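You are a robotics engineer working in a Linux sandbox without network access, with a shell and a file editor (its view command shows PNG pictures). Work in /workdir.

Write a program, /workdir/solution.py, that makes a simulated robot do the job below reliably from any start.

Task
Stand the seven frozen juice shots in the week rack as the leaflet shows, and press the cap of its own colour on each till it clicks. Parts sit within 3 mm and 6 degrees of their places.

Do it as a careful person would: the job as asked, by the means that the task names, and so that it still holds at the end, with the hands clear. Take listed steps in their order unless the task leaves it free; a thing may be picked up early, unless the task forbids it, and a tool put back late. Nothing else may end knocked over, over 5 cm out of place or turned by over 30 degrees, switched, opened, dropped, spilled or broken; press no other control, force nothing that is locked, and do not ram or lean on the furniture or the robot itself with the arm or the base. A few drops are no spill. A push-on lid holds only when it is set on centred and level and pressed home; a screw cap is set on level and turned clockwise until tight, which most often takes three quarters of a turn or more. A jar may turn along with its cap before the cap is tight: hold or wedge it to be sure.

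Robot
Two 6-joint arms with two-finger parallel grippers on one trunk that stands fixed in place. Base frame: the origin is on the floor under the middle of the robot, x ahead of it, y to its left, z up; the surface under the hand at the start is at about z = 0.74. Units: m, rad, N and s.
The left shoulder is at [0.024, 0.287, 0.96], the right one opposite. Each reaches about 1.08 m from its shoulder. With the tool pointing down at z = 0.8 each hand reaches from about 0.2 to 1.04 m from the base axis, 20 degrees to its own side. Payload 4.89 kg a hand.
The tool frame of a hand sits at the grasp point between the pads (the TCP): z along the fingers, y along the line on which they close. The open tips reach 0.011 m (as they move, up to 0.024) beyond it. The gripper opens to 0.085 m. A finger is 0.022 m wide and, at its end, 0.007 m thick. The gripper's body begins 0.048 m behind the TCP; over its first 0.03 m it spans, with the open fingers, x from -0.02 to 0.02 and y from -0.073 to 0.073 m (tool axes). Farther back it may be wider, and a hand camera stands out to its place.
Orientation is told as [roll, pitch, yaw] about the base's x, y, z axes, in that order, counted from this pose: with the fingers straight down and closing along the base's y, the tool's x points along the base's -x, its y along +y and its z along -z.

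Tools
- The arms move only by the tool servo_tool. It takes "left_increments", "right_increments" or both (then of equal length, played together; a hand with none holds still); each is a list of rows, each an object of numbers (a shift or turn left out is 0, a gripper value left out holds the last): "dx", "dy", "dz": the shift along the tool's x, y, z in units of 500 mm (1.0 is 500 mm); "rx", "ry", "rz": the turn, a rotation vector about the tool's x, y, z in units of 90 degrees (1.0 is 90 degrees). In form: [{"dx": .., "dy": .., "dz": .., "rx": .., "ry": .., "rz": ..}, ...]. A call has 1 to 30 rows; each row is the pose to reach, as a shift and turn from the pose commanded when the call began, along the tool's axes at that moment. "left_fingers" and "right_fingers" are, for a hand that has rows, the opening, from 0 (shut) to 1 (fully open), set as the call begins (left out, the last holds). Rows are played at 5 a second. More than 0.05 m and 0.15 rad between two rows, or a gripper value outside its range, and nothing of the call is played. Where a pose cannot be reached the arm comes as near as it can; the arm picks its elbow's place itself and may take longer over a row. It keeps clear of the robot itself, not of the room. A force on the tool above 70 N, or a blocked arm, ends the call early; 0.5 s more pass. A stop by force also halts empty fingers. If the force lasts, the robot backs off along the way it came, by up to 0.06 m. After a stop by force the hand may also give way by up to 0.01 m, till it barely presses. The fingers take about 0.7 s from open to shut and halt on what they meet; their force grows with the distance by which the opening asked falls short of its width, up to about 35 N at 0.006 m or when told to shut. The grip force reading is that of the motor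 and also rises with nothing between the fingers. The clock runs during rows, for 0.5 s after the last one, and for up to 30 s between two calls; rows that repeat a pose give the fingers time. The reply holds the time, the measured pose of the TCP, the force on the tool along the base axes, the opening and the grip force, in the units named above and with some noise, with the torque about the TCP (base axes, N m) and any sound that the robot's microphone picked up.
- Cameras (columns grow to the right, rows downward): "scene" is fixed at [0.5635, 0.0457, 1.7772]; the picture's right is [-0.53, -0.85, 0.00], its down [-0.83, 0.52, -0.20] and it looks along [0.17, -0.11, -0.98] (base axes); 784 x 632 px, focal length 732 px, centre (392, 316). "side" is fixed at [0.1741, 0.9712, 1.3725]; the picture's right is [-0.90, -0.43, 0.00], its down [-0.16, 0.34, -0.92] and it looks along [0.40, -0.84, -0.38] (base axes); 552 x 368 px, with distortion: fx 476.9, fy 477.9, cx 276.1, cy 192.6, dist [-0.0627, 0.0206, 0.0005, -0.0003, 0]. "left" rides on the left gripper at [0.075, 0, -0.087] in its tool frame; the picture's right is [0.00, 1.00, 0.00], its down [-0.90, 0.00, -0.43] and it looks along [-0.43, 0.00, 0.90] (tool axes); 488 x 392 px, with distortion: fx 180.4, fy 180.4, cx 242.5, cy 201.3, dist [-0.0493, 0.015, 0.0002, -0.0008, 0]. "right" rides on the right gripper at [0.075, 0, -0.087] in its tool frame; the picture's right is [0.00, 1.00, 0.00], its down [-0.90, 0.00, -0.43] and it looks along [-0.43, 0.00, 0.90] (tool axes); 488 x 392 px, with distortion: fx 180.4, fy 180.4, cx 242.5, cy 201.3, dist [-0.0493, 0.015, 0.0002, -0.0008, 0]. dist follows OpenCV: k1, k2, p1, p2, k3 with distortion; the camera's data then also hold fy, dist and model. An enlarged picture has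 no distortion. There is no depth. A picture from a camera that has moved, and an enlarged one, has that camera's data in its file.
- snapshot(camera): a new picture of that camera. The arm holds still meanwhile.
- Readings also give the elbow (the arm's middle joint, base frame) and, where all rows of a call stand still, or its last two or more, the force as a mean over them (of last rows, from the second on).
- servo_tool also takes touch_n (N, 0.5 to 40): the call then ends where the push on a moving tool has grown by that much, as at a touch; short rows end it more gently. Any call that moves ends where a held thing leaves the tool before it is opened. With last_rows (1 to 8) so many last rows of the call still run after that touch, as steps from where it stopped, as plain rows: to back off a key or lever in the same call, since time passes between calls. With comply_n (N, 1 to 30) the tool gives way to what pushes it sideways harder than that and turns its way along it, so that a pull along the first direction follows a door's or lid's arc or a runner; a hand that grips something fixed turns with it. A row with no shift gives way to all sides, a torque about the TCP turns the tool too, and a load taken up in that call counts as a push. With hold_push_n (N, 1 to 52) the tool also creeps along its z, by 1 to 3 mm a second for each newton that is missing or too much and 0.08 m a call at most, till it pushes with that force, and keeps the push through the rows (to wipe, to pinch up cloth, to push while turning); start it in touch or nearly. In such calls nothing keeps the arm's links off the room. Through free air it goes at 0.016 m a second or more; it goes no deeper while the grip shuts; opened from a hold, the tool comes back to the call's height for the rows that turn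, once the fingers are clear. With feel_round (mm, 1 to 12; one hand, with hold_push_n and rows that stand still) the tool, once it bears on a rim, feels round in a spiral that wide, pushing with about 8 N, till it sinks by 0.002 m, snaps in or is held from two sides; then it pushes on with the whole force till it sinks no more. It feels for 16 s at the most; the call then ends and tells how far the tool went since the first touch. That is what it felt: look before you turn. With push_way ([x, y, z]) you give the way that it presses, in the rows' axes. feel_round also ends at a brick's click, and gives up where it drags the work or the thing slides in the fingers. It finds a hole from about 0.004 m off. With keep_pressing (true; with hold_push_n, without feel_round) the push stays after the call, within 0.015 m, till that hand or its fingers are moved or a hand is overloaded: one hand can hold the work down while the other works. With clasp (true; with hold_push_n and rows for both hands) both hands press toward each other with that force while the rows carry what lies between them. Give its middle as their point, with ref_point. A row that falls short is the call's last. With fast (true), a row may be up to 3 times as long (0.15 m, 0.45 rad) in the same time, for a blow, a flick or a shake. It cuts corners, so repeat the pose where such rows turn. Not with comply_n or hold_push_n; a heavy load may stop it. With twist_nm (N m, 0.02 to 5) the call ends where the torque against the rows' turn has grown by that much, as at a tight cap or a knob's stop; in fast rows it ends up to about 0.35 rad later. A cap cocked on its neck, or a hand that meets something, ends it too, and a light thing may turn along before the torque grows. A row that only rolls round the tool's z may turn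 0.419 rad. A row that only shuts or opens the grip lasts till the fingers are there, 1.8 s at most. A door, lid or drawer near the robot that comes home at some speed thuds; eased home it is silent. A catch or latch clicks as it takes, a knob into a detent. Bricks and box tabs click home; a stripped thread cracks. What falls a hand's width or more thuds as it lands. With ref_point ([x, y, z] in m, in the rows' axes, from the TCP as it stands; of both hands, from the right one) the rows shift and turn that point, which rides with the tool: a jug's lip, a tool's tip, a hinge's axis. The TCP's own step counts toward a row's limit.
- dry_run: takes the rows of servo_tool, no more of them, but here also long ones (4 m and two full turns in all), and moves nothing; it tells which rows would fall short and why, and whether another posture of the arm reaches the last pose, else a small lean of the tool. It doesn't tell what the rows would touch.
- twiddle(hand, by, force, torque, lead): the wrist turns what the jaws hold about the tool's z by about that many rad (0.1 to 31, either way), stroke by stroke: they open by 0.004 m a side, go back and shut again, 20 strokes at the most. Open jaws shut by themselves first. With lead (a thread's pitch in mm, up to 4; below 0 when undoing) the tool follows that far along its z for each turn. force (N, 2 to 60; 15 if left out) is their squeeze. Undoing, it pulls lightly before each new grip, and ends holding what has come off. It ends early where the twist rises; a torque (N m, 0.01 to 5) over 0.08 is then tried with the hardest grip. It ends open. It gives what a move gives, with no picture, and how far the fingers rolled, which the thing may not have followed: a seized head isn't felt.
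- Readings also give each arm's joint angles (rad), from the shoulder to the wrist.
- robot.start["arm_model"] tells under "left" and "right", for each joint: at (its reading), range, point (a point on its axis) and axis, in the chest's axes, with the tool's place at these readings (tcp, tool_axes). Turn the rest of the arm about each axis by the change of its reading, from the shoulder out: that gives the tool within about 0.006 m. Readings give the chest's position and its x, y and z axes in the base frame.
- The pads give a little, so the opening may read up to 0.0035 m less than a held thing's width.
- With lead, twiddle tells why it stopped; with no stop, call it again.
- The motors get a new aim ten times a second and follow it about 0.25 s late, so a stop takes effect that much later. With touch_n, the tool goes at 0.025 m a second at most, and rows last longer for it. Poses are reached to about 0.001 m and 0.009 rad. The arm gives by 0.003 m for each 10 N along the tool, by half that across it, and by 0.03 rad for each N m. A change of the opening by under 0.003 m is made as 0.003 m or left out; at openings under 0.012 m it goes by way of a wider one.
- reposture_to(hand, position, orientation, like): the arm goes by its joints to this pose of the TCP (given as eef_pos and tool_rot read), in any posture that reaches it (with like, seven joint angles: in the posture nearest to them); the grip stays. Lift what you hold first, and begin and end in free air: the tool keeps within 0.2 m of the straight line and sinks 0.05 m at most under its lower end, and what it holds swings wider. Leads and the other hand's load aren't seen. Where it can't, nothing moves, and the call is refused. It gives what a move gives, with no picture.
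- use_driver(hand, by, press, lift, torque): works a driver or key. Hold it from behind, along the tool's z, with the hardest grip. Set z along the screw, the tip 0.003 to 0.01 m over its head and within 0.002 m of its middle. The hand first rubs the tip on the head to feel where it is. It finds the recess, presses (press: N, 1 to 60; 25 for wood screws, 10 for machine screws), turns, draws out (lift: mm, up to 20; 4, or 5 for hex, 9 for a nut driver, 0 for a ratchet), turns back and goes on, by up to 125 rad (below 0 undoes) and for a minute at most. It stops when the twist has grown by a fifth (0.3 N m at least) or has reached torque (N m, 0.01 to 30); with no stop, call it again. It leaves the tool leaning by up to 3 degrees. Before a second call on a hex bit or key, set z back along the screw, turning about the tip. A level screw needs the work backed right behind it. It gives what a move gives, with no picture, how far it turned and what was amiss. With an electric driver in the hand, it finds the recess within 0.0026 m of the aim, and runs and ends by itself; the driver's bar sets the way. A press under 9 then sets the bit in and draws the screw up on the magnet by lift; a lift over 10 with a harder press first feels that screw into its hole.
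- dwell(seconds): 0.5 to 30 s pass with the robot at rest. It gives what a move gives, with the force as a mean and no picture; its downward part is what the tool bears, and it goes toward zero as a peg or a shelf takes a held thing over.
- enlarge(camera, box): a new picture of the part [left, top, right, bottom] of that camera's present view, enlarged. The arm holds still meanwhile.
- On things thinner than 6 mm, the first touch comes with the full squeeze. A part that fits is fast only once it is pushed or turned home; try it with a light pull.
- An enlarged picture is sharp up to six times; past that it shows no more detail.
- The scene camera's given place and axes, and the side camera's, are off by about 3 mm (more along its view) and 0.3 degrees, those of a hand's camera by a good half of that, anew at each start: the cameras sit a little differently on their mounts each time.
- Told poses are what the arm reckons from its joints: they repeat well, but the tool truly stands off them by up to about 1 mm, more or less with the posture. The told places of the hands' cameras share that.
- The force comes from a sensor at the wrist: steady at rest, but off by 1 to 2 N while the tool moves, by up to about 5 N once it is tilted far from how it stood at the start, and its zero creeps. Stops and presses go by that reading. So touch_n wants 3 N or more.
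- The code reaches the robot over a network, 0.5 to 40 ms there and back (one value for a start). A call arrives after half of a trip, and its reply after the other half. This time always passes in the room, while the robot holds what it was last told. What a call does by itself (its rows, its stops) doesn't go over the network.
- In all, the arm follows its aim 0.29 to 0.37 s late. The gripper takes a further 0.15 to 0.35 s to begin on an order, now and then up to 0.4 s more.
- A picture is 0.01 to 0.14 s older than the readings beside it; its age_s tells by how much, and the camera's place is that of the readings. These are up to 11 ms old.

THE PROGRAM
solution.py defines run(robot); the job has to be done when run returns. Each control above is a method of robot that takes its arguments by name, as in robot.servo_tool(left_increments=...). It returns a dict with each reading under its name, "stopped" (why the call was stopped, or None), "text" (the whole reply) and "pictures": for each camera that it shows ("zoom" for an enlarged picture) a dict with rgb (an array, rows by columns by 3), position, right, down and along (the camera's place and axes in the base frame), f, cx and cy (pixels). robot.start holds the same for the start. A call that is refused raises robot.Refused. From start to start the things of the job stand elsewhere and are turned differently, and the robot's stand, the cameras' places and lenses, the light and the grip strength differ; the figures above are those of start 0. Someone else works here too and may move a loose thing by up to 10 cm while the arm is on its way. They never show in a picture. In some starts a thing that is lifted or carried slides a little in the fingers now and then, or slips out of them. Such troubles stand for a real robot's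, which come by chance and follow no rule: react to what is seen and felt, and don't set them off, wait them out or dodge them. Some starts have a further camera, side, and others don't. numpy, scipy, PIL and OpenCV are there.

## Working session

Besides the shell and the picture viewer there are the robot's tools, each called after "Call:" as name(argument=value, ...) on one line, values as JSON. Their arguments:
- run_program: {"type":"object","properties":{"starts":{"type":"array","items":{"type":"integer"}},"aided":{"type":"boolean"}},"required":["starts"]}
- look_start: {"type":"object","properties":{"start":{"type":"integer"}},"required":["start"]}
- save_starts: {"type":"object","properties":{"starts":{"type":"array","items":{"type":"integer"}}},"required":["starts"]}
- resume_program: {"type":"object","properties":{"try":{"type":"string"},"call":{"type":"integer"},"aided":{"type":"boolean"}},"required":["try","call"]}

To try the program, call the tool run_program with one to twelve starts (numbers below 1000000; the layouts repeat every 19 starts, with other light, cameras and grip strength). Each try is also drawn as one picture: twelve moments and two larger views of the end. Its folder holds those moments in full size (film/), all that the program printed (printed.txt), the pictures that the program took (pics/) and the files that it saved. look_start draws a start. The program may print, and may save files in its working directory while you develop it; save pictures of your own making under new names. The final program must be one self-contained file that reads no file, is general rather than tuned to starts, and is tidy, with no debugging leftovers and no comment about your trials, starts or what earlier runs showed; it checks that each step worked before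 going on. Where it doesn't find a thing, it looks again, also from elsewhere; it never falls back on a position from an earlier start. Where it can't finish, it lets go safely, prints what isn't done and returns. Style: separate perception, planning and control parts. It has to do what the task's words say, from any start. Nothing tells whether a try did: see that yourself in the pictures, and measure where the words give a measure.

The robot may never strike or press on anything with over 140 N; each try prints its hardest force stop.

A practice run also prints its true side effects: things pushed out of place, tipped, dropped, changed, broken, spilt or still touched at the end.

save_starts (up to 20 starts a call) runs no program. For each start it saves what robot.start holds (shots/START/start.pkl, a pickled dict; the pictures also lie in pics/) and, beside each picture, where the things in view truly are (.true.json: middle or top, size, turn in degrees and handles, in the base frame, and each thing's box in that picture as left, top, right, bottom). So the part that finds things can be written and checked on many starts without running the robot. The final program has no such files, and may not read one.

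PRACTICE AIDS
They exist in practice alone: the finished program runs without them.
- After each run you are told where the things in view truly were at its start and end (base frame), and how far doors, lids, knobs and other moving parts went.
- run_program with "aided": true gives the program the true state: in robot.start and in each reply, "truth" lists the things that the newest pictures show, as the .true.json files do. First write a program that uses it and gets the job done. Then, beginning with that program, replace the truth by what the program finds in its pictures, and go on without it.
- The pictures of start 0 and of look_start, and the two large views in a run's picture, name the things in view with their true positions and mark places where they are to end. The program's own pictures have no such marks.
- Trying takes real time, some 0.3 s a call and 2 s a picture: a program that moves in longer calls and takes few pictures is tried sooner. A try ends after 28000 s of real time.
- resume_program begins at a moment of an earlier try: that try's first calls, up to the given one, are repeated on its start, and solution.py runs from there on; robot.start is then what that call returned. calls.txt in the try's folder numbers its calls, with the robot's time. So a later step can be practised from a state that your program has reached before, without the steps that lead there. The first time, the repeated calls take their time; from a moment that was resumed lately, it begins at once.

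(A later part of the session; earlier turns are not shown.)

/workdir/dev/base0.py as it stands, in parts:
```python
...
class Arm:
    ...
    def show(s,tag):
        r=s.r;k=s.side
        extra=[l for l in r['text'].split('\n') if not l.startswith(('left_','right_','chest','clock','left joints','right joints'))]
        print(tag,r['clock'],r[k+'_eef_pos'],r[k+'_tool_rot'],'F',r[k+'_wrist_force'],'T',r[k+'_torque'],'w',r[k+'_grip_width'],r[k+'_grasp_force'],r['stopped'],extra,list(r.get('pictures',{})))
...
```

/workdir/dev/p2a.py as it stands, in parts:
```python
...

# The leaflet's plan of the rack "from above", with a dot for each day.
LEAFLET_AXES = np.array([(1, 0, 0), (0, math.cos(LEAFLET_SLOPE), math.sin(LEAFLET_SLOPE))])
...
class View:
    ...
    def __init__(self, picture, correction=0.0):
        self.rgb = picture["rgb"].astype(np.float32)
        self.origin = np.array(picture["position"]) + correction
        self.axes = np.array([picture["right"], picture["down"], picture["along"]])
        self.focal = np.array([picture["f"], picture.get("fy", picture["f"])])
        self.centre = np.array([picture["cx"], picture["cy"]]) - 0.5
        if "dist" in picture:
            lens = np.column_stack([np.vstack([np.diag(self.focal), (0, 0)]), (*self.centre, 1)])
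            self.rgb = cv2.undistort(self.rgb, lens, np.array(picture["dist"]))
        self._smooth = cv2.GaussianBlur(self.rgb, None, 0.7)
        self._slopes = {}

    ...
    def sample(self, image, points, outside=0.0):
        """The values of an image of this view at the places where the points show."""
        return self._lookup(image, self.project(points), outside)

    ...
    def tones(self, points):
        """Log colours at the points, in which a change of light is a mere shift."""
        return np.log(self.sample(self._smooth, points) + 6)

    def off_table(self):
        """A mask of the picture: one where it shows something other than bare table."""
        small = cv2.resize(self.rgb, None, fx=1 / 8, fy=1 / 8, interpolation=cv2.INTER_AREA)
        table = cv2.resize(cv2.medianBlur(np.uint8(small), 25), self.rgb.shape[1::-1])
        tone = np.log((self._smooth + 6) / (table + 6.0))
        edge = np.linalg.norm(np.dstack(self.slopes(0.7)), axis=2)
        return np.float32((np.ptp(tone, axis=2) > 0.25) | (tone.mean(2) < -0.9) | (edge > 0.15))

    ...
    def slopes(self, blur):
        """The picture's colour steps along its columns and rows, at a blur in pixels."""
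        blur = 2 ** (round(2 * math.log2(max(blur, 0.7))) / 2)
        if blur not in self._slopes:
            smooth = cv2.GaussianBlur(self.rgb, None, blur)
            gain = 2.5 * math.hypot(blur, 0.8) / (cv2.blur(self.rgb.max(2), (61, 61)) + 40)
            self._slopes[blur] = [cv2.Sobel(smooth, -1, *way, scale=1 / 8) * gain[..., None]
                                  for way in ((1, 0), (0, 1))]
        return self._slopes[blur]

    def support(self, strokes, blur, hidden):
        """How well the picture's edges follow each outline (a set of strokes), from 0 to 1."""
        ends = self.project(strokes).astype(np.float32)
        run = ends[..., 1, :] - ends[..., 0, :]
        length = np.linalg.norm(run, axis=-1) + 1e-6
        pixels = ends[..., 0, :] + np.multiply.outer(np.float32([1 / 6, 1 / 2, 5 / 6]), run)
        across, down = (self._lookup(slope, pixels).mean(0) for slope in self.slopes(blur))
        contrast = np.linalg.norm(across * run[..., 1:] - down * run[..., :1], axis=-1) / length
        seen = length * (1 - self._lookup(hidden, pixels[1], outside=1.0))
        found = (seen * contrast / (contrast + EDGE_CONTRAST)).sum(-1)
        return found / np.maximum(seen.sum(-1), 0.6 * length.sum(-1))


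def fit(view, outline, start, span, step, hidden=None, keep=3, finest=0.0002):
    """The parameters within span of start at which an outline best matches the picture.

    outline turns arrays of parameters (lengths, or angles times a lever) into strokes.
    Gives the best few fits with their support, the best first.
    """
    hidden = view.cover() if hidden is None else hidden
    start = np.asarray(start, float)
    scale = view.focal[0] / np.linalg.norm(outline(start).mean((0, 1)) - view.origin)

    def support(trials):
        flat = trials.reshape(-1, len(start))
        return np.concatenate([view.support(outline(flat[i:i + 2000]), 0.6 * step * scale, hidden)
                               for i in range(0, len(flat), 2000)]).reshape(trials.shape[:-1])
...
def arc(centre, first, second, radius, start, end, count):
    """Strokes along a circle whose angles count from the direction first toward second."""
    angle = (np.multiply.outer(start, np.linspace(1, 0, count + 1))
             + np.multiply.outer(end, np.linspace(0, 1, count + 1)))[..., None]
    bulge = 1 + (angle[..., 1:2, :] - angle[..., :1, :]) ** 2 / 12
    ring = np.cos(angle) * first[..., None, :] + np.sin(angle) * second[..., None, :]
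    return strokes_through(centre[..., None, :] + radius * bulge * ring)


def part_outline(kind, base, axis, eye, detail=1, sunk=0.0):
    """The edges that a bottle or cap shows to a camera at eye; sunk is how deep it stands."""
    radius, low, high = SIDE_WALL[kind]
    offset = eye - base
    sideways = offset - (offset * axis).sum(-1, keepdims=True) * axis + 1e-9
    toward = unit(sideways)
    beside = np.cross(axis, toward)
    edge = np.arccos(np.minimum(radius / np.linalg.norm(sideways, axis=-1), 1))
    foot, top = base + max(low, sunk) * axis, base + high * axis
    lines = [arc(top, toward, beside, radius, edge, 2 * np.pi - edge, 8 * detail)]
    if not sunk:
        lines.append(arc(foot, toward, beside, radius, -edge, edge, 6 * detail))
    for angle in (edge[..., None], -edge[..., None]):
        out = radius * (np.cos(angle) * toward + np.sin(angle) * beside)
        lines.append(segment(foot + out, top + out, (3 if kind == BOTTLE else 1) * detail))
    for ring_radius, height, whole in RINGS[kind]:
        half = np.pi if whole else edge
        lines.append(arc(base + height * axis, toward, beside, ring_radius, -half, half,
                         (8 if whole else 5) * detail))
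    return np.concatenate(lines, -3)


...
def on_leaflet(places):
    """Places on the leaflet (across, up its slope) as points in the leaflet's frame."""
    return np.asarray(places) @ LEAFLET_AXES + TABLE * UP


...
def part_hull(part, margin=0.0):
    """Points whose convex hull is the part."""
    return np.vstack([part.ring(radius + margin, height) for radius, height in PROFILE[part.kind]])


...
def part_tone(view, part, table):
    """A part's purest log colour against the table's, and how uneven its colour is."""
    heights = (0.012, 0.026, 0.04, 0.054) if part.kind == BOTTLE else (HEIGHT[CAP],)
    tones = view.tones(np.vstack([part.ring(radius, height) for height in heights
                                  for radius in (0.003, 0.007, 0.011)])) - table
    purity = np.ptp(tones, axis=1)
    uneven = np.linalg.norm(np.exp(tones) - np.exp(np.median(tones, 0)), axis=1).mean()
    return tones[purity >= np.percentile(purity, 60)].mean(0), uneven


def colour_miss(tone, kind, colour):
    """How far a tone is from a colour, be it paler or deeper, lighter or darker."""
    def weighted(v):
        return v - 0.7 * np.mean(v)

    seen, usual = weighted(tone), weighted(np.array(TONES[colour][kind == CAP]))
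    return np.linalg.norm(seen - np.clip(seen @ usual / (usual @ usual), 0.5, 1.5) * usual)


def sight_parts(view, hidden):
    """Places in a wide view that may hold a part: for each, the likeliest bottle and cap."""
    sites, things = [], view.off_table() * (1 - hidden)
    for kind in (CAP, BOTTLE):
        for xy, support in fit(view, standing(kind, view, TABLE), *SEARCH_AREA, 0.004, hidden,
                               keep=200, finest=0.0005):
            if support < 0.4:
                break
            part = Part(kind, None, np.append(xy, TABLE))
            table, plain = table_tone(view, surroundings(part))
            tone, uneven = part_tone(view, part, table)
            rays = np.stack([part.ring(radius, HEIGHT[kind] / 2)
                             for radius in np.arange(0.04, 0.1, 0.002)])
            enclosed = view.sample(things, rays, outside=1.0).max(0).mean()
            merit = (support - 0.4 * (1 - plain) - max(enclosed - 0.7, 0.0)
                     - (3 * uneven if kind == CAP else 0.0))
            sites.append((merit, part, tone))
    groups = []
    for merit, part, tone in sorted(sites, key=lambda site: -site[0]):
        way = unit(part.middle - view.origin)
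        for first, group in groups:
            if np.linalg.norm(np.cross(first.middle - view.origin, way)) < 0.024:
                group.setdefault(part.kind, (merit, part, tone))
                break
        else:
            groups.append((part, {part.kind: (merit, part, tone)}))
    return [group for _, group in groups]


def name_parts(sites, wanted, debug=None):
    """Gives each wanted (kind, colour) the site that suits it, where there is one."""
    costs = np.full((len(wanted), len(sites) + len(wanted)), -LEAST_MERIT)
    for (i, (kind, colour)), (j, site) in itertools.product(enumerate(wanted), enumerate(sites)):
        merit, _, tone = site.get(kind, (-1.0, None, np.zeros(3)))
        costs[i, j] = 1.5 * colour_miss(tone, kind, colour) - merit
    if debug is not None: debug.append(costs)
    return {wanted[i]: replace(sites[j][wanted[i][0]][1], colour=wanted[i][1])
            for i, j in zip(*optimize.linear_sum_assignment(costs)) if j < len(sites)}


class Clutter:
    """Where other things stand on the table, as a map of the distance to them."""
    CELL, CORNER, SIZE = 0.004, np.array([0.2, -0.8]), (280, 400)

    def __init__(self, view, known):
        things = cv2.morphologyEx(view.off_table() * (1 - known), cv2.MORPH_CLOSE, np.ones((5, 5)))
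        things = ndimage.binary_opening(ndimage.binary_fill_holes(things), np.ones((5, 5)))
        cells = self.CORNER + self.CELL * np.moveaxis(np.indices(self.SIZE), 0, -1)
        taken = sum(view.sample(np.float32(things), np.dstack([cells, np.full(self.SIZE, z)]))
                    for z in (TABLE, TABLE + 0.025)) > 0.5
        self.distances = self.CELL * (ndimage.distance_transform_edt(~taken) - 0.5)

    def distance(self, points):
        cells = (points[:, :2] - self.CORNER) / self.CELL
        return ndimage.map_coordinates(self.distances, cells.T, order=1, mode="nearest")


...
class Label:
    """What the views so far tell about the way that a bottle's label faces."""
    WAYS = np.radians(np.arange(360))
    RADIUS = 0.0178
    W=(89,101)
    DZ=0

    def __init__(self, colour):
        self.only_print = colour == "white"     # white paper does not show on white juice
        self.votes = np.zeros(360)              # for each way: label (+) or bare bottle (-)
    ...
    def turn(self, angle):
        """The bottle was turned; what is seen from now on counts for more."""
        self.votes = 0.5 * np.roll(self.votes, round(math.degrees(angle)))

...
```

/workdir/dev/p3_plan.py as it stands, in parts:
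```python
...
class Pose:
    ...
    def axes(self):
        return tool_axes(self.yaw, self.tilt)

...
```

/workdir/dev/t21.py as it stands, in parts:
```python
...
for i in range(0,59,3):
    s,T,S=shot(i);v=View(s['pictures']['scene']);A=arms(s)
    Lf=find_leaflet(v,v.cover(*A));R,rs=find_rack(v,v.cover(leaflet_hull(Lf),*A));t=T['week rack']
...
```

```bash
cd /workdir && cat > dev/p1_const.py <<'E'
"""Stand seven juice shots in the week rack as the leaflet shows and press their caps on.

After the shapes of the things, the program has four parts: perception (pictures to places),
planning (places to hand poses), control (hand poses to robot calls) and the job, which ties
them together. Lengths are in metres, angles in radians and places in the robot's base frame.
"""
import itertools
import math
from dataclasses import dataclass, field, replace
from functools import cached_property

import cv2
import numpy as np
from scipy import ndimage, optimize
from scipy.spatial.transform import Rotation

# ======================================================================================
# Shapes
# ======================================================================================

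TABLE = 0.74
UP = np.array([0.0, 0.0, 1.0])

BOTTLE, CAP = "bottle", "cap"
RADIUS = {BOTTLE: 0.0175, CAP: 0.015}
HEIGHT = {BOTTLE: 0.082, CAP: 0.016}
SHOULDER, NECK_RADIUS = 0.065, 0.0127   # a bottle is this slim above that height
CAP_SEAT = 0.069                        # a closed cap's rim above its bottle's base

RACK_HALF = np.array([0.125, 0.064])
RACK_TOP = TABLE + 0.030
HOLE_FLOOR = TABLE + 0.008
HOLE_RADIUS = 0.0185
HOLES = np.array([(-0.09, 0.035), (-0.03, 0.035), (0.03, 0.035), (0.09, 0.035),    # MON to THU
                  (-0.06, -0.024), (0.0, -0.024), (0.06, -0.024)])                 # FRI to SUN
ROWS = ((0, 1, 2, 3), (4, 5, 6))        # the leaflet's order: a row's bottles, then its caps

LEAFLET_WIDTH, LEAFLET_LENGTH, LEAFLET_SLOPE = 0.418, 0.322, math.radians(66.5)
LEAFLET_DEPTH = 0.20                    # with the stand behind it
CLUTTER_TOP = TABLE + 0.11              # nothing else in the working area is taller

FULL_OPENING = 0.085
CAMERA = np.array([0.075, 0.0, -0.087])     # a hand's camera, in the tool frame
CAMERA_AXES = np.array([(0.0, 1.0, 0.0), (-0.9, 0.0, -0.43), (-0.43, 0.0, 0.9)])


def wrap(angle):
    return (angle + np.pi) % (2 * np.pi) - np.pi


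def heading(angle):
    """Level unit vector(s) at that angle from the base's x."""
    angle = np.asarray(angle, float)
    return np.stack([np.cos(angle), np.sin(angle), np.zeros_like(angle)], -1)


def bearing(way):
    return np.arctan2(way[..., 1], way[..., 0])


def unit(v):
    return v / np.maximum(np.linalg.norm(v, axis=-1, keepdims=True), 1e-12)


def distance(a, b):
    return np.linalg.norm(a - b, axis=-1)


@dataclass
class Frame:
    """A place and turn on the table: the rack's middle or the leaflet's lower edge."""
    x: float
    y: float
    yaw: float

    def to_base(self, local, z):
        local = np.asarray(local, float)
        return (np.array([self.x, self.y, 0.0]) + local[..., :1] * heading(self.yaw)
                + local[..., 1:2] * heading(self.yaw + np.pi / 2) + np.multiply.outer(z, UP))

    def to_local(self, points):
        d = np.asarray(points)[..., :2] - (self.x, self.y)
        c, s = math.cos(self.yaw), math.sin(self.yaw)
        return np.stack([c * d[..., 0] + s * d[..., 1], c * d[..., 1] - s * d[..., 0]], -1)


@dataclass
class Part:
    """A bottle or cap: the middle of its underside, and the way from there to its top."""
    kind: str
    colour: str
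    base: np.ndarray
    axis: np.ndarray = field(default_factory=UP.copy)
    label: "Label" = None

    @property
    def key(self):
        return self.kind, self.colour

    @property
    def middle(self):
        return self.base + self.axis * HEIGHT[self.kind] / 2

    @property
    def upright(self):
        return self.axis[2] > 0.7

    @property
    def lying(self):
        return abs(self.axis[2]) <= 0.7

    @property
    def foot(self):
        """The point under its middle on the surface that it rests on."""
        return self.middle - UP * (RADIUS[self.kind] if self.lying else HEIGHT[self.kind] / 2)

    def flipped(self):
        return replace(self, base=self.base + HEIGHT[self.kind] * self.axis, axis=-self.axis)

    def to_tool(self, tcp, axes):
        return replace(self, base=(self.base - tcp) @ axes, axis=self.axis @ axes)

    def to_base(self, tcp, axes):
        return replace(self, base=tcp + axes @ self.base, axis=axes @ self.axis)

    def ring(self, radius, height, count=16):
        """Points on a circle round the part's axis."""
        across = unit(np.cross(self.axis, (0.0, 1.0, 0.0) if abs(self.axis[1]) < 0.9 else UP))
        turn = np.arange(count)[:, None] * 2 * np.pi / count
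        return (self.base + height * self.axis
                + radius * (np.cos(turn) * across + np.sin(turn) * np.cross(self.axis, across)))


def finger_tip(opening):
    """How far the finger tips reach beyond the TCP: they move on an arc."""
    return math.sqrt(0.057 ** 2 - (opening / 2 - 0.005) ** 2) - 0.0325


def finger_balls(opening):
    """The fingers as balls (x, y, z, radius) in the tool frame."""
    half, tip = opening / 2, finger_tip(opening)
    balls = [(x, half + 0.0035, tip - 0.0035, 0.0037) for x in (-0.0075, 0, 0.0075)]
    for x, back in itertools.product((-0.0045, 0.0045), (0.0125, 0.021, 0.030, 0.038)):
        balls.append((x, half + 0.0072, tip - back, 0.0072))
    for x in (-0.007, 0.007):
        for share in np.linspace(0, 1, 5):
            y = half + 0.0265 + share * (0.0195 - 0.55 * half)
            balls.append((x, y, tip - 0.049 - 0.042 * share, 0.008))
        balls.append((x, half + 0.016, tip - 0.049, 0.008))
        balls.append((1.5 * x, half + 0.003, tip - 0.066, 0.010))
    return np.vstack([balls, np.multiply(balls, (1, -1, 1, 1))])


def hand_balls(opening):
    """The whole hand, with its camera, as balls in the tool frame."""
    body = [(0, 0, z, 0.041) for z in (-0.09, -0.13, -0.17, -0.21)]
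    body += [(0.081, 0, -0.111, 0.023), (0.05, 0, -0.13, 0.012), (-0.042, 0, -0.11, 0.026)]
    return np.vstack([body, finger_balls(opening)])


def part_balls(part):
    """A bottle or cap as balls."""
    radius, height = RADIUS[part.kind], HEIGHT[part.kind]
    levels = np.linspace(0.005, height - 0.005, 5 if part.kind == BOTTLE else 2)
    points = np.vstack([part.ring(radius - 0.004, z, 10) for z in levels])
    return np.column_stack([points, np.full(len(points), 0.005)])
E
cat > dev/p2_see.py <<'E'


# ======================================================================================
# Perception
# ======================================================================================

EDGE_CONTRAST = 0.085       # colour step, against the light round it, that counts half
LEVER = 0.1                 # in a fit, a frame's turn counts as the way of a point this far out
CORNERS = np.array([(-1, -1), (1, -1), (1, 1), (-1, 1)])
BALL_POINTS = 1.1 * unit(np.array([p for p in itertools.product((-1, 0, 1), repeat=3) if any(p)]))

# A part's profile (radius, height), and the edges that show of it: its side wall (radius,
# from, to) and rings (radius, height, whether they show all round).
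PROFILE = {BOTTLE: ((0.0175, 0.0), (0.0175, 0.056), (0.0115, 0.082)),
           CAP: ((0.015, 0.0), (0.015, 0.016))}
SIDE_WALL = {BOTTLE: (0.0174, 0.0014, 0.0557), CAP: (0.0148, 0.0, 0.0153)}
RINGS = {BOTTLE: ((0.0175, 0.0545, False), (0.0142, 0.0665, False), (0.0097, 0.082, True)),
         CAP: ((0.0145, 0.016, False),)}
CAP_BORE = 0.0118

# Log colours of a bottle and of a cap against the table's.
TONES = {"yellow": ((0.0, -0.16, -0.91), (0.15, 0.01, -1.39)),
         "green": ((-0.76, -0.48, -0.83), (-0.93, -0.29, -0.8)),
         "purple": ((-0.74, -0.91, -0.66), (-0.54, -0.93, -0.21)),
         "orange": ((-0.01, -0.55, -0.91), (0.16, -0.49, -1.34)),
         "white": ((0.02, 0.06, 0.04), (0.18, 0.21, 0.23)),
         "red": ((-0.34, -0.95, -0.91), (-0.01, -1.11, -1.08)),
         "pink": ((0.03, -0.31, -0.24), (0.18, -0.29, -0.04))}

SEARCH_AREA = (0.74, -0.03), (0.4, 0.55)    # middle and half size of the table's working area
LEAST_MERIT = 0.25                          # of a sighting in a wide view
LEAST_SUPPORT = {BOTTLE: 0.36, CAP: 0.5}    # of a part's outline in a close view
LEAST_FRAME_SUPPORT = 0.7                   # of the rack's or the leaflet's outline

# The edges of the open left-hand finger that a hand's camera sees, in the tool frame.
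FINGER_EDGES = np.array([((0.011, 0.0435, 0.0079), (0.011, 0.048, 0.0079)),
                         ((0.009, 0.0419, 0.009), (-0.008, 0.0419, 0.009)),
                         ((-0.011, 0.0429, 0.005), (-0.011, 0.0429, -0.026)),
                         ((0.011, 0.0495, 0.006), (0.011, 0.0495, -0.026)),
                         ((0.011, 0.045, -0.0263), (0.011, 0.049, -0.0263)),
                         ((-0.011, 0.0432, -0.0261), (-0.011, 0.046, -0.0261))])

# The leaflet's plan of the rack "from above", with a dot for each day.
LEAFLET_AXES = np.array([(1, 0, 0), (0, math.cos(LEAFLET_SLOPE), math.sin(LEAFLET_SLOPE))])
PLAN_MIDDLE, PLAN_HALF = np.array([0.1218, 0.0713]), np.array([0.0683, 0.038])
PLAN_DOTS = PLAN_MIDDLE + HOLES * PLAN_HALF / RACK_HALF
PLAN_DOT_RADIUS = 0.009


# ---- Pictures ------------------------------------------------------------------------

def camera_axes(picture):
    return np.array([picture["right"], picture["down"], picture["along"]])


class View:
    """A picture with its camera; blockers are the hulls of the robot's parts in front of it."""

    def __init__(self, picture, correction=0.0, blockers=()):
        self.rgb = picture["rgb"].astype(np.float32)
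        self.origin = np.array(picture["position"]) + correction
        self.axes = camera_axes(picture)
        self.focal = np.array([picture["f"], picture.get("fy", picture["f"])])
        self.centre = np.array([picture["cx"], picture["cy"]]) - 0.5
        self.blockers = list(blockers)
        if "dist" in picture:
            lens = np.column_stack([np.vstack([np.diag(self.focal), (0, 0)]), (*self.centre, 1)])
            self.rgb = cv2.undistort(self.rgb, lens, np.array(picture["dist"]))
        self._smooth = cv2.GaussianBlur(self.rgb, None, 0.7)
        self._slopes = {}

    def project(self, points):
        local = (points - self.origin) @ self.axes.T
        return self.centre + self.focal * local[..., :2] / np.maximum(local[..., 2:], 1e-3)

    def pixel_size(self, point):
        return distance(point, self.origin) / self.focal[0]

    def sample(self, image, points, outside=0.0):
        """The values of an image of this view at the places where the points show."""
        return self._lookup(image, self.project(points), outside)

    @staticmethod
    def _lookup(image, pixels, outside=0.0):
        flat = pixels.reshape(-1, 2).astype(np.float32)
        padded = np.pad(flat, ((0, -len(flat) % 1024), (0, 0))).reshape(-1, 1024, 2)
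        values = cv2.remap(image, padded, None, cv2.INTER_LINEAR, borderValue=(outside,) * 4)
        return values.reshape(-1, *image.shape[2:])[:len(flat)].reshape(
            *pixels.shape[:-1], *image.shape[2:])

    def tones(self, points):
        """Log colours at the points, in which a change of light is a mere shift."""
        return np.log(self.sample(self._smooth, points) + 6)

    @cached_property
    def off_table(self):
        """A mask of the picture: one where it shows something other than bare table."""
        small = cv2.resize(self.rgb, None, fx=1 / 8, fy=1 / 8, interpolation=cv2.INTER_AREA)
        table = cv2.resize(cv2.medianBlur(np.uint8(small), 25), self.rgb.shape[1::-1])
        tone = np.log((self._smooth + 6) / (table + 6.0))
        edge = np.linalg.norm(np.dstack(self.slopes(0.7)), axis=2)
        return np.float32((np.ptp(tone, axis=2) > 0.25) | (tone.mean(2) < -0.9) | (edge > 0.15))

    def cover(self, *hulls):
        """A mask of the picture: one where the robot or any of the hulls (point sets) shows."""
        mask = np.zeros(self.rgb.shape[:2], np.uint8)
        for hull in (*self.blockers, *hulls):
            ahead = hull[(hull - self.origin) @ self.axes[2] > 0.02]
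            if len(ahead):
                cv2.fillConvexPoly(mask, cv2.convexHull(np.int32(self.project(ahead) + 0.5)), 1)
        return mask.astype(np.float32)

    def slopes(self, blur):
        """The picture's colour steps along its columns and rows, at a blur in pixels."""
        blur = 2 ** (round(2 * math.log2(max(blur, 0.7))) / 2)
        if blur not in self._slopes:
            smooth = cv2.GaussianBlur(self.rgb, None, blur)
            gain = 2.5 * math.hypot(blur, 0.8) / (cv2.blur(self.rgb.max(2), (61, 61)) + 40)
            self._slopes[blur] = [cv2.Sobel(smooth, -1, *way, scale=1 / 8) * gain[..., None]
                                  for way in ((1, 0), (0, 1))]
        return self._slopes[blur]

    def support(self, strokes, blur, hidden):
        """How well the picture's edges follow each outline (a set of strokes), from 0 to 1."""
        ends = self.project(strokes).astype(np.float32)
        run = ends[..., 1, :] - ends[..., 0, :]
        length = np.linalg.norm(run, axis=-1) + 1e-6
        pixels = ends[..., 0, :] + np.multiply.outer(np.float32([1 / 6, 1 / 2, 5 / 6]), run)
        across, down = (self._lookup(slope, pixels).mean(0) for slope in self.slopes(blur))
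        contrast = np.linalg.norm(across * run[..., 1:] - down * run[..., :1], axis=-1) / length
        seen = length * (1 - self._lookup(hidden, pixels[1], outside=1.0))
        found = (seen * contrast / (contrast + EDGE_CONTRAST)).sum(-1)
        return found / np.maximum(seen.sum(-1), 0.6 * length.sum(-1))


class CloseUp(View):
    """A picture from a hand's camera, with the pose that the hand had for it."""

    def __init__(self, picture, correction, tcp, tool, opening):
        fingers = finger_balls(opening)
        super().__init__(picture, tool @ correction,
                         ball_hulls(tcp + fingers[:, :3] @ tool.T, fingers[:, 3]))
        self.tcp, self.tool = tcp, tool


class HandCamera:
    """The camera on a hand. It learns from the fingers how far it sits from its told place."""

    def __init__(self, robot, hand):
        self.robot, self.hand = robot, hand
        self.lens = robot.start["pictures"][hand.side]
        self.place = (self.lens["position"] - hand.tcp) @ hand.axes
        self.axes = camera_axes(self.lens) @ hand.axes
        self.correction = np.zeros(3)

    def look(self, point, radius):
        """An enlarged view of what lies within radius of the point."""
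        hand, lens = self.hand, self.lens
        local = self.axes @ ((point - hand.tcp) @ hand.axes - self.place)
        size = np.array(lens["rgb"].shape[1::-1])
        half = size * np.clip(lens["f"] * radius / local[2] / size[1], 0.084, 0.48)
        middle = np.clip((lens["cx"], lens["cy"]) + lens["f"] * local[:2] / local[2],
                         half, size - half)
        box = [int(edge) for edge in (*(middle - half), *(middle + half))]
        picture = self.robot.enlarge(camera=hand.side, box=box)["pictures"]["zoom"]
        tool = camera_axes(picture).T @ self.axes
        return CloseUp(picture, self.correction, picture["position"] - tool @ self.place, tool,
                       hand.opening)

    def calibrate(self):
        """Measure the camera's place by the fully open fingers. Tells whether they were seen."""
        view = self.look(self.hand.tcp, 0.055)
        strokes = np.concatenate([segment(*edge * (1, side, 1), 6)
                                  for edge in FINGER_EDGES for side in (-1, 1)])

        def outline(shift):
            return view.tcp + (strokes + shift[..., None, None, :]) @ view.tool.T

        shift, support = fit(view, outline, np.zeros(3), np.full(3, 0.006), 0.001,
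                             finest=0.0001)[0]
        if support > 0.55:
            self.correction = self.correction - shift
        return support > 0.55


# ---- Outlines, and fitting them to a picture -----------------------------------------

def fit(view, outline, start, span, step, hidden=None, keep=3, finest=0.0002):
    """The parameters within span of start at which an outline best matches the picture.

    outline turns arrays of parameters (lengths, or angles times a lever) into strokes.
    Gives the best few fits with their support, the best first.
    """
    hidden = np.zeros_like(view.rgb[..., 0]) if hidden is None else hidden
    start = np.asarray(start, float)
    pixel = view.pixel_size(outline(start).mean((0, 1)))

    def support(trials):
        flat = trials.reshape(-1, len(start))
        return np.concatenate([view.support(outline(flat[i:i + 2000]), 0.6 * step / pixel, hidden)
                               for i in range(0, len(flat), 2000)]).reshape(trials.shape[:-1])

    def offsets(counts):
        return np.stack(np.meshgrid(*(np.arange(-n, n + 1) for n in counts), indexing="ij"), -1)

    grid = start + step * offsets(np.round(np.asarray(span) / step))
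    scores = support(grid)
    peaks = (scores == ndimage.maximum_filter(scores, 3)) & (scores >= 0.2 * scores.max())
    best = grid[peaks][np.argsort(-scores[peaks])[:keep]]
    around = offsets([1] * len(start)).reshape(-1, len(start))
    while step > finest:
        step /= 2
        for _ in range(2):
            trials = best[:, None] + step * around
            scores = support(trials)
            best = trials[np.arange(len(best)), scores.argmax(1)]
    return sorted(zip(best, scores.max(1)), key=lambda found: -found[1])


def best_of(fits):
    return max(fits, key=lambda found: found[1])


def strokes_through(points):
    return np.stack([points[..., :-1, :], points[..., 1:, :]], -2)


def segment(a, b, count):
    share = np.linspace(0, 1, count + 1)[:, None]
    return strokes_through(a[..., None, :] + share * (b - a)[..., None, :])


def polygon(corners, spacing):
    return np.concatenate([segment(a, b, max(1, round(distance(a, b) / spacing)))
                           for a, b in zip(corners, np.roll(corners, -1, 0))])


def arc(centre, first, second, radius, start, end, count):
    """Strokes along a circle whose angles count from the direction first toward second."""
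    angle = (np.multiply.outer(start, np.linspace(1, 0, count + 1))
             + np.multiply.outer(end, np.linspace(0, 1, count + 1)))[..., None]
    bulge = 1 + (angle[..., 1:2, :] - angle[..., :1, :]) ** 2 / 12
    ring = np.cos(angle) * first[..., None, :] + np.sin(angle) * second[..., None, :]
    return strokes_through(centre[..., None, :] + radius * bulge * ring)


def part_outline(kind, base, axis, eye, detail, sunk=0.0):
    """The edges that a bottle or cap shows to a camera at eye; sunk is how deep it stands."""
    radius, low, high = SIDE_WALL[kind]
    along = ((eye - base) * axis).sum(-1, keepdims=True)
    sideways = eye - base - along * axis + 1e-9
    toward = unit(sideways)
    beside = np.cross(axis, toward)
    edge = np.arccos(np.minimum(radius / np.linalg.norm(sideways, axis=-1), 1))
    foot, top = base + max(low, sunk) * axis, base + high * axis
    near_end = np.where(along > high / 2, top, foot)
    lines = [arc(near_end, toward, beside, radius, edge, 2 * np.pi - edge, 8 * detail)]
    if not sunk:
        lines.append(arc(foot, toward, beside, radius, -edge, edge, 6 * detail))
    for angle in (edge[..., None], -edge[..., None]):
        out = radius * (np.cos(angle) * toward + np.sin(angle) * beside)
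        lines.append(segment(foot + out, top + out, (3 if kind == BOTTLE else 1) * detail))
    for ring_radius, height, whole in RINGS[kind]:
        half = np.pi if whole else edge
        lines.append(arc(base + height * axis, toward, beside, ring_radius, -half, half,
                         (8 if whole else 5) * detail))
    return np.concatenate(lines, -3)


def standing(kind, view, level, detail):
    """The outline of an upright part on a level, by its x and y."""
    sunk = RACK_TOP - level if kind == BOTTLE and abs(level - HOLE_FLOOR) < 0.002 else 0.0

    def outline(xy):
        return part_outline(kind, xy @ np.eye(2, 3) + level * UP, UP, view.origin, detail, sunk)
    return outline


def fit_frame(view, strokes, frame, span, step, hidden, keep=3):
    """Fits near a frame of the strokes that are given in it; span is (x, y, turn)."""
    def outline(values):
        yaw = values[..., 2, None, None] / LEVER
        return ((values * (1, 1, 0))[..., None, None, :] + strokes[..., 2:] * UP
                + strokes[..., :1] * heading(yaw) + strokes[..., 1:2] * heading(yaw + np.pi / 2))

    found = fit(view, outline, (frame.x, frame.y, frame.yaw * LEVER),
                np.multiply(span, (1, 1, LEVER)), step, hidden, keep)
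    return [(Frame(x, y, wrap(turn / LEVER)), support) for (x, y, turn), support in found]


def part_hull(part, margin=0.0):
    """Points whose convex hull is the part."""
    return np.vstack([part.ring(radius + margin, height + math.copysign(margin, height - 0.001))
                      for radius, height in PROFILE[part.kind]])


def rack_hull(rack, margin=0.0):
    return np.vstack([rack.to_base((RACK_HALF + margin) * CORNERS, z) for z in (TABLE, RACK_TOP)])


def leaflet_hull(leaflet, margin=0.0):
    half = np.array([LEAFLET_WIDTH, LEAFLET_LENGTH]) / 2
    corners = on_leaflet((half + margin) * CORNERS + (0, half[1]))
    return leaflet.to_base(corners[:, :2], corners[:, 2])


def ball_hulls(centres, radii):
    return list(centres[:, None] + radii[:, None, None] * BALL_POINTS)


# ---- Colours -------------------------------------------------------------------------

def table_tone(view, part):
    """The table's log colour round a part, and the share of the places there that show it."""
    ground = Part(part.kind, part.colour, np.append(part.middle[:2], TABLE))
    tones = view.tones(np.vstack([ground.ring(radius, 0.0) for radius in (0.032, 0.04, 0.048)]))
    brightness = tones.mean(1)
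    low, high = np.percentile(brightness, (50, 90))
    table = np.median(tones[(brightness >= low) & (brightness <= high)], 0)
    plain = (np.ptp(tones - table, axis=1) < 0.15) & (brightness - table.mean() > -0.5)
    return table, plain.mean()


def part_tone(view, part, table):
    """A part's purest log colour against the table's, and how uneven its colour is."""
    heights = (0.012, 0.026, 0.04, 0.054) if part.kind == BOTTLE else (HEIGHT[CAP],)
    tones = view.tones(np.vstack([part.ring(radius, height) for height in heights
                                  for radius in (0.003, 0.007, 0.011)])) - table
    purity = np.ptp(tones, axis=1)
    uneven = distance(np.exp(tones), np.exp(np.median(tones, 0))).mean()
    return tones[purity >= np.percentile(purity, 60)].mean(0), uneven


def colour_miss(tone, kind, colour):
    """How far a tone is from a colour, be it paler or deeper, lighter or darker."""
    def weighted(v):
        return v - 0.7 * np.mean(v)

    seen, usual = weighted(tone), weighted(np.array(TONES[colour][kind == CAP]))
    return distance(seen, np.clip(seen @ usual / (usual @ usual), 0.5, 1.5) * usual)


def has_colour(view, part, table):
    """Whether what shows at the part's place is of the part's colour."""
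    tone, _ = part_tone(view, part, table)
    misses = {colour: colour_miss(tone, part.kind, colour) for colour in TONES}
    return misses[part.colour] < min(min(misses.values()) + 0.13, 0.4)


# ---- The leaflet and the rack --------------------------------------------------------

def on_leaflet(places):
    """Places on the leaflet (across, up its slope) as points in the leaflet's frame."""
    return np.asarray(places) @ LEAFLET_AXES + TABLE * UP


def find_leaflet(view):
    """The leaflet, found by its plan of the rack, and its support."""
    corners, hidden = on_leaflet(PLAN_MIDDLE + PLAN_HALF * CORNERS), view.cover()
    guesses = fit_frame(view, polygon(corners, 0.025), Frame(1.0, 0.0, -np.pi / 2),
                        (0.25, 0.35, 0.35), 0.012, hidden, keep=10)
    dots = [arc(dot, *LEAFLET_AXES, PLAN_DOT_RADIUS, 0.0, 2 * np.pi, 8)
            for dot in on_leaflet(PLAN_DOTS)]
    strokes = np.concatenate([polygon(corners, 0.012), *dots])
    return best_of(fit_frame(view, strokes, guess, (0.016, 0.016, 0.08), 0.004, hidden)[0]
                   for guess, _ in guesses)


def read_leaflet(view, leaflet):
    """The colour that the leaflet's plan shows for each hole, or None if that is unclear."""
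    points = on_leaflet(PLAN_DOTS[:, None] + 0.003 * CORNERS)
    tones = view.tones(leaflet.to_base(points[..., :2], points[..., 2])).mean(1)
    tones += TONES["white"][1] - tones[tones.min(1).argmax()]
    misses = np.array([[colour_miss(tone, CAP, colour) for colour in TONES] for tone in tones])
    holes, colours = optimize.linear_sum_assignment(misses)
    return [list(TONES)[i] for i in colours] if misses[holes, colours].max() < 0.3 else None


def rack_top(spacing):
    return polygon(np.column_stack([RACK_HALF * CORNERS, np.full(4, RACK_TOP)]), spacing)


def rim(middle, count):
    return arc(middle, *np.eye(3)[:2], HOLE_RADIUS, 0.0, 2 * np.pi, count)


def fit_rack(view, rack, hidden, holes=HOLES):
    """The rack near where it is thought to be, and its support; holes are the empty ones."""
    pixel = view.pixel_size(rack.to_base((0, 0), RACK_TOP))
    spacing = np.clip(12 * pixel, 0.006, 0.012)
    top = rack_top(spacing)
    outward = np.cross(top[:, 1] - top[:, 0], UP)[:, :2]
    facing = ((rack.to_local(view.origin) - top[:, 0, :2]) * outward).sum(1) > 0
    rims = [rim(np.append(hole, RACK_TOP), round(0.14 / spacing)) for hole in holes]
    strokes = np.concatenate([top, top[facing] - (RACK_TOP - TABLE) * UP, *rims])
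    middles = strokes.mean(1)
    shown = view.sample(hidden, rack.to_base(middles[:, :2], middles[:, 2]), outside=1.0) < 0.5
    if shown.sum() < 20:
        return rack, 0.0
    return fit_frame(view, strokes[shown], rack, (0.016, 0.016, 0.064),
                     np.clip(4 * pixel, 0.002, 0.004), hidden)[0]


def rack_guesses(view, hidden):
    """Frames, each both ways round, at which a wide view shows something like the rack."""
    guesses = fit_frame(view, rack_top(0.04), Frame(0.75, 0.0, 0.0), (0.3, 0.4, np.pi / 2),
                        0.012, hidden, keep=10)
    return [replace(guess, yaw=guess.yaw + turn) for guess, _ in guesses for turn in (0.0, np.pi)]


def find_rack(view, leaflet):
    """The empty rack, and its support."""
    hidden = view.cover(leaflet_hull(leaflet))
    return best_of(fit_rack(view, guess, hidden) for guess in rack_guesses(view, hidden))


def fit_hole(view, middle, hidden):
    """The middle of a hole, close to where it is thought to be, and its rim's support."""
    xy, support = fit(view, lambda xy: rim(xy @ np.eye(2, 3) + RACK_TOP * UP, 32), middle[:2],
                      (0.002, 0.002), 0.001, hidden, finest=0.0001)[0]
    return np.append(xy, middle[2]), support


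# ---- Bottles and caps ----------------------------------------------------------------

def sight_parts(view, hidden):
    """Places in a wide view that may hold a part: for each, the likeliest bottle and cap."""
    sightings, things = [], view.off_table * (1 - hidden)
    for kind in (CAP, BOTTLE):
        for xy, support in fit(view, standing(kind, view, TABLE, 1), *SEARCH_AREA, 0.004, hidden,
                               keep=200, finest=0.0005):
            if support < 0.4:
                break
            part = Part(kind, None, np.append(xy, TABLE))
            table, plain = table_tone(view, part)
            tone, uneven = part_tone(view, part, table)
            rays = np.stack([part.ring(radius, HEIGHT[kind] / 2)
                             for radius in np.arange(0.04, 0.1, 0.002)])
            enclosed = view.sample(things, rays, outside=1.0).max(0).mean()
            merit = (support - 0.4 * (1 - plain) - max(enclosed - 0.7, 0.0)
                     - (3 * uneven if kind == CAP else 0.0))
            sightings.append((merit, part, tone))
    sites = []
    for merit, part, tone in sorted(sightings, key=lambda sighting: -sighting[0]):
        way = unit(part.middle - view.origin)
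        for first, site in sites:
            if np.linalg.norm(np.cross(first.middle - view.origin, way)) < 0.024:
                site.setdefault(part.kind, (merit, part, tone))
                break
        else:
            sites.append((part, {part.kind: (merit, part, tone)}))
    return sites


def name_parts(sites, wanted):
    """Gives each wanted (kind, colour) the site that suits it, where there is one."""
    costs = np.full((len(wanted), len(sites) + len(wanted)), -LEAST_MERIT)
    for (i, (kind, colour)), (j, site) in itertools.product(enumerate(wanted), enumerate(sites)):
        merit, _, tone = site.get(kind, (-1.0, None, np.zeros(3)))
        costs[i, j] = 1.5 * colour_miss(tone, kind, colour) - merit
    return [replace(sites[j][wanted[i][0]][1], colour=wanted[i][1])
            for i, j in zip(*optimize.linear_sum_assignment(costs)) if j < len(sites)]


def fit_standing(view, part, span, hidden):
    """A part with an upright axis near where it is thought to be, and its support."""
    xy, support = fit(view, standing(part.kind, view, part.foot[2], 3), part.base[:2],
                      (span, span), 0.0015, hidden, keep=5)[0]
    return replace(part, base=np.append(xy, part.base[2])), support


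def fit_lying(view, part, span, turn, hidden):
    """A part on its side, within span and turn of how it is thought to lie, and its support."""
    half, lever = HEIGHT[part.kind] / 2, max(HEIGHT[part.kind] / 2, RADIUS[part.kind])

    def base_and_axis(values):
        axis = heading(values[..., 2] / lever)
        return values * (1, 1, 0) + part.middle[2] * UP - half * axis, axis

    def outline(detail):
        return lambda values: part_outline(part.kind, *base_and_axis(values), view.origin, detail)

    guesses = fit(view, outline(1), (*part.middle[:2], lever * bearing(part.axis)),
                  (span, span, lever * turn), 0.004, hidden, keep=5, finest=0.001)
    values, support = best_of(fit(view, outline(3), guess, np.full(3, 0.003), 0.0015, hidden)[0]
                              for guess, _ in guesses)
    base, axis = base_and_axis(values)
    return replace(part, base=base, axis=axis), support


def fit_held(view, part):
    """A part between the fingers, near where it is thought to be, and its support."""
    ray, closing = unit(part.middle - view.origin), view.tool[:, 1]
    ways = np.array([unit(np.cross(ray, closing)), closing, 3 * ray])

    def outline(values):
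        return part_outline(part.kind, part.base + values @ ways, part.axis, view.origin, 3)

    values, support = fit(view, outline, np.zeros(3), (0.007, 0.001, 0.002), 0.001,
                          finest=0.0001)[0]
    return replace(part, base=part.base + (values * (1, 1, 0.6)) @ ways), support


def orient_cap(view, cap, hidden):
    """The cap with its axis toward its closed face, told by the face that the camera sees."""
    if (view.origin - cap.middle) @ cap.axis < 0:
        cap = cap.flipped()
    bores = np.stack([polygon(cap.ring(CAP_BORE + offset, HEIGHT[CAP], 24), 1.0)
                      for offset in (-0.0005, 0.0, 0.0005)])
    hollow = view.support(bores, 0.0003 / view.pixel_size(cap.middle), hidden).max() > 0.35
    return cap.flipped() if hollow else cap


class Label:
    """What the views so far tell about the way that a bottle's label faces."""
    WAYS = np.radians(np.arange(360))

    def __init__(self, colour):
        self.only_print = colour == "white"     # white paper does not show on white juice
        self.votes = np.zeros(360)              # for each way: label (+) or bare bottle (-)

    def observe(self, view, bottle, hidden):
        out = heading(self.WAYS)
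        rows = (0.0365, 0.0415) if self.only_print else (0.035, 0.043)
        band, below, above = (
            bottle.base + 0.0178 * out[:, None] + np.linspace(*heights, 9)[:, None] * UP
            for heights in (rows, (0.028, 0.031), (0.047, 0.050)))
        bare = (view.tones(below) + view.tones(above)).mean(1, keepdims=True) / 2
        change = view.tones(band) - bare
        if self.only_print:
            dark = ndimage.uniform_filter(-change.mean(2), 2).max(1)
            mark = ndimage.grey_closing(dark, 9, mode="wrap") / 0.16
        else:
            mark = np.linalg.norm(change, axis=2).mean(1) / 0.5
        facing = (unit((view.origin - band[:, 0]) * (1, 1, 0)) * out).sum(1)
        covered = view.sample(hidden, np.hstack([below, band, above]), outside=1.0).max(1)
        weight = np.clip(3 * (facing - 0.45), 0, 1) * (1 - covered)
        self.votes += weight * (2 * np.minimum(mark, 1) - 1)

    def turn(self, angle):
        """The bottle was turned; what is seen from now on counts for more."""
        self.votes = 0.5 * np.roll(self.votes, round(math.degrees(angle)))

    def likely(self):
        """The ways that the label may face."""
        width = 89 if self.only_print else 103
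        merit = width * ndimage.uniform_filter1d(self.votes, width, mode="wrap")
        return self.WAYS[merit >= merit.max() - 1.5]

    @property
    def way(self):
        return float(np.angle(np.exp(1j * self.likely()).sum()))

    @property
    def doubt(self):
        return np.abs(wrap(self.likely() - self.way)).max()

    def worth(self, sides):
        """For looks from these sides: the chance that they show the label."""
        return (np.abs(wrap(np.subtract.outer(sides, self.likely()))) < 1.25).mean(-1)


# ---- The table as a whole ------------------------------------------------------------

class Clutter:
    """Where other things stand on the table, as a map of the distance to them."""
    CELL, CORNER, SIZE = 0.004, np.array([0.2, -0.8]), (280, 400)

    def __init__(self, view, known):
        things = cv2.morphologyEx(view.off_table * (1 - known), cv2.MORPH_CLOSE, np.ones((5, 5)))
        things = ndimage.binary_opening(ndimage.binary_fill_holes(things), np.ones((5, 5)))
        cells = self.CORNER + self.CELL * np.moveaxis(np.indices(self.SIZE), 0, -1)
        self.taken = sum(view.sample(np.float32(things), np.dstack([cells, np.full(self.SIZE, z)]))
                         for z in (TABLE, TABLE + 0.025)) > 0.5
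        self.distances = self.CELL * (ndimage.distance_transform_edt(~self.taken) - 0.5)

    def distance(self, points):
        cells = (np.atleast_2d(points)[:, :2] - self.CORNER) / self.CELL
        return ndimage.map_coordinates(self.distances, cells.T, order=1, mode="nearest")

    def small_things(self):
        """The places of the things that are about as large as a bottle or cap."""
        _, _, stats, middles = cv2.connectedComponentsWithStats(np.uint8(self.taken))
        areas = stats[:, cv2.CC_STAT_AREA] * self.CELL ** 2
        return [np.append(self.CORNER + self.CELL * middle[::-1], TABLE)
                for middle in middles[(areas > 0.0002) & (areas < 0.006)]]


class Bench:
    """What is known of the table: the leaflet, the rack, the parts and the other things."""

    def __init__(self, leaflet, rack, colours):
        self.leaflet, self.rack, self.colours = leaflet, rack, colours
        self.keys = list(itertools.product((BOTTLE, CAP), colours))
        self.placed = set()     # the keys of the parts that are where they belong
        self.loose = {}         # the other parts whose places are known, by their keys
        self.last_seen = {}     # where each part rested or was lost last
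        self.clutter = self.first_clutter = self._overview = None
        self._explained = []    # hulls of the job's own things in the overview

    def seat(self, key):
        """A part as it is to stand in the end."""
        kind, colour = key
        z = HOLE_FLOOR + (CAP_SEAT if kind == CAP else 0.0)
        return Part(kind, colour, self.rack.to_base(HOLES[self.colours.index(colour)], z))

    @property
    def front(self):
        """The way that the rack's writing faces, and the labels in the leaflet with it."""
        return self.rack.yaw - np.pi / 2

    @property
    def parts(self):
        return [*map(self.seat, self.placed), *self.loose.values()]

    def survey(self, view):
        """Bring the places up to date from a view of the whole table."""
        self._follow_rack(view)
        seated = [part_hull(self.seat(key), 0.006) for key in self.placed]
        sites = sight_parts(view, view.cover(leaflet_hull(self.leaflet, 0.005),
                                             rack_hull(self.rack, 0.003), *seated))
        sites = [site for first, site in sites
                 if not self.first_clutter or self.first_clutter.distance(first.base) > 0]
        for part in name_parts(sites, [key for key in self.keys if key not in self.placed]):
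            before = self.loose.get(part.key)
            if before is None or distance(before.base, part.base) > 0.008:
                self.loose[part.key] = part
            self.last_seen.setdefault(part.key, part.foot)
        self._overview = view
        self._explained = [leaflet_hull(self.leaflet, 0.012), rack_hull(self.rack, 0.008), *seated]
        self._explain(*self.loose.values())
        self.first_clutter = self.first_clutter or self.clutter

    def _follow_rack(self, view):
        hidden = view.cover(leaflet_hull(self.leaflet))
        empty = HOLES[[(BOTTLE, colour) not in self.placed for colour in self.colours]]
        guesses = [guess for guess in rack_guesses(view, hidden)
                   if abs(wrap(guess.yaw - self.rack.yaw)) < np.pi / 2]
        rack, _ = best_of(fit_rack(view, guess, hidden, empty) for guess in [self.rack, *guesses])
        if distance(rack_hull(rack), rack_hull(self.rack)).max() > 0.008:
            self.rack = rack

    def _explain(self, *parts):
        self._explained += [part_hull(part, 0.008) for part in parts]
        self.clutter = Clutter(self._overview, self._overview.cover(*self._explained))

    def note(self, part):
        """The part was seen, or set down, at this place."""
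        self.loose[part.key], self.last_seen[part.key] = part, part.foot
        self._explain(part)

    def level(self, point):
        """The height of the surface at a place."""
        return RACK_TOP if (np.abs(self.rack.to_local(point)) < RACK_HALF).all() else TABLE

    def places_to_search(self, key):
        """Places where a part may rest, each with how far round it to search; likely first."""
        seat = self.seat(key).base
        last = self.last_seen.get(key, seat)
        if key in self.loose:
            yield self.loose[key].foot, 0.02
        if distance(last[:2], seat[:2]) < 0.03:
            yield seat, 0.006
        for place in sorted(self.clutter.small_things(), key=lambda p: distance(p, last))[:4]:
            yield place, 0.028
        steps = sorted(itertools.product(range(-2, 3), repeat=2), key=np.linalg.norm)
        for xy in last[:2] + 0.09 * np.array(steps[:13]):
            yield np.append(xy, self.level(xy)), 0.055

    def hidden(self, view, part, *more):
        """A mask of the fingers, the parts of other colours and any more parts."""
        others = [other for other in self.parts if other.colour != part.colour]
        return view.cover(*(part_hull(other, 0.002) for other in (*others, *more)))

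    def recognise(self, view, key, place, span):
        """The part within span of a place, however it stands or lies there, or None."""
        kind, colour = key
        upright = Part(kind, colour, place)
        on_side = Part(kind, colour, place + (-HEIGHT[kind] / 2, 0, RADIUS[kind]), heading(0.0))
        hidden = self.hidden(view, upright)
        fits = [fit_standing(view, upright, span, hidden)]
        if place[2] == self.level(place):
            fits.append(fit_lying(view, on_side, span, np.pi, hidden))
        part, support = best_of(fits)
        if support < LEAST_SUPPORT[kind] or (
                place[2] == TABLE and not has_colour(view, part, table_tone(view, part)[0])):
            return None
        if kind == CAP:
            return orient_cap(view, part, hidden)
        before = self.loose.get(key)
        same = before and before.label and distance(before.base, part.base) < 0.006
        part.label = before.label if same else Label(colour)
        if part.upright:
            part.label.observe(view, part, hidden)
        return part

    def confirm(self, view, part, span):
        """The part within span of where and how it is thought to rest, or None."""
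        hidden = self.hidden(view, part)
        part, support = (fit_lying(view, part, span, 0.2, hidden) if part.lying
                         else fit_standing(view, part, span, hidden))
        if support < LEAST_SUPPORT[part.kind]:
            return None
        if part.label and part.upright:
            part.label.observe(view, part, hidden)
        return part

    def find_seat(self, view, held):
        """Where a held part's base has to go, from a view of its hole or bottle, or None."""
        hidden = self.hidden(view, held, held)
        if held.kind == CAP:
            bottle, support = fit_standing(view, self.seat((BOTTLE, held.colour)), 0.012, hidden)
            return bottle.base + CAP_SEAT * UP if support > LEAST_SUPPORT[BOTTLE] else None
        rack, support = fit_rack(view, self.rack, hidden)
        if support < 0.55:
            return None
        self.rack = rack
        hole, support = fit_hole(view, self.seat(held.key).base, hidden)
        return hole if support > 0.55 else None
E
```

```text
(no output)
```

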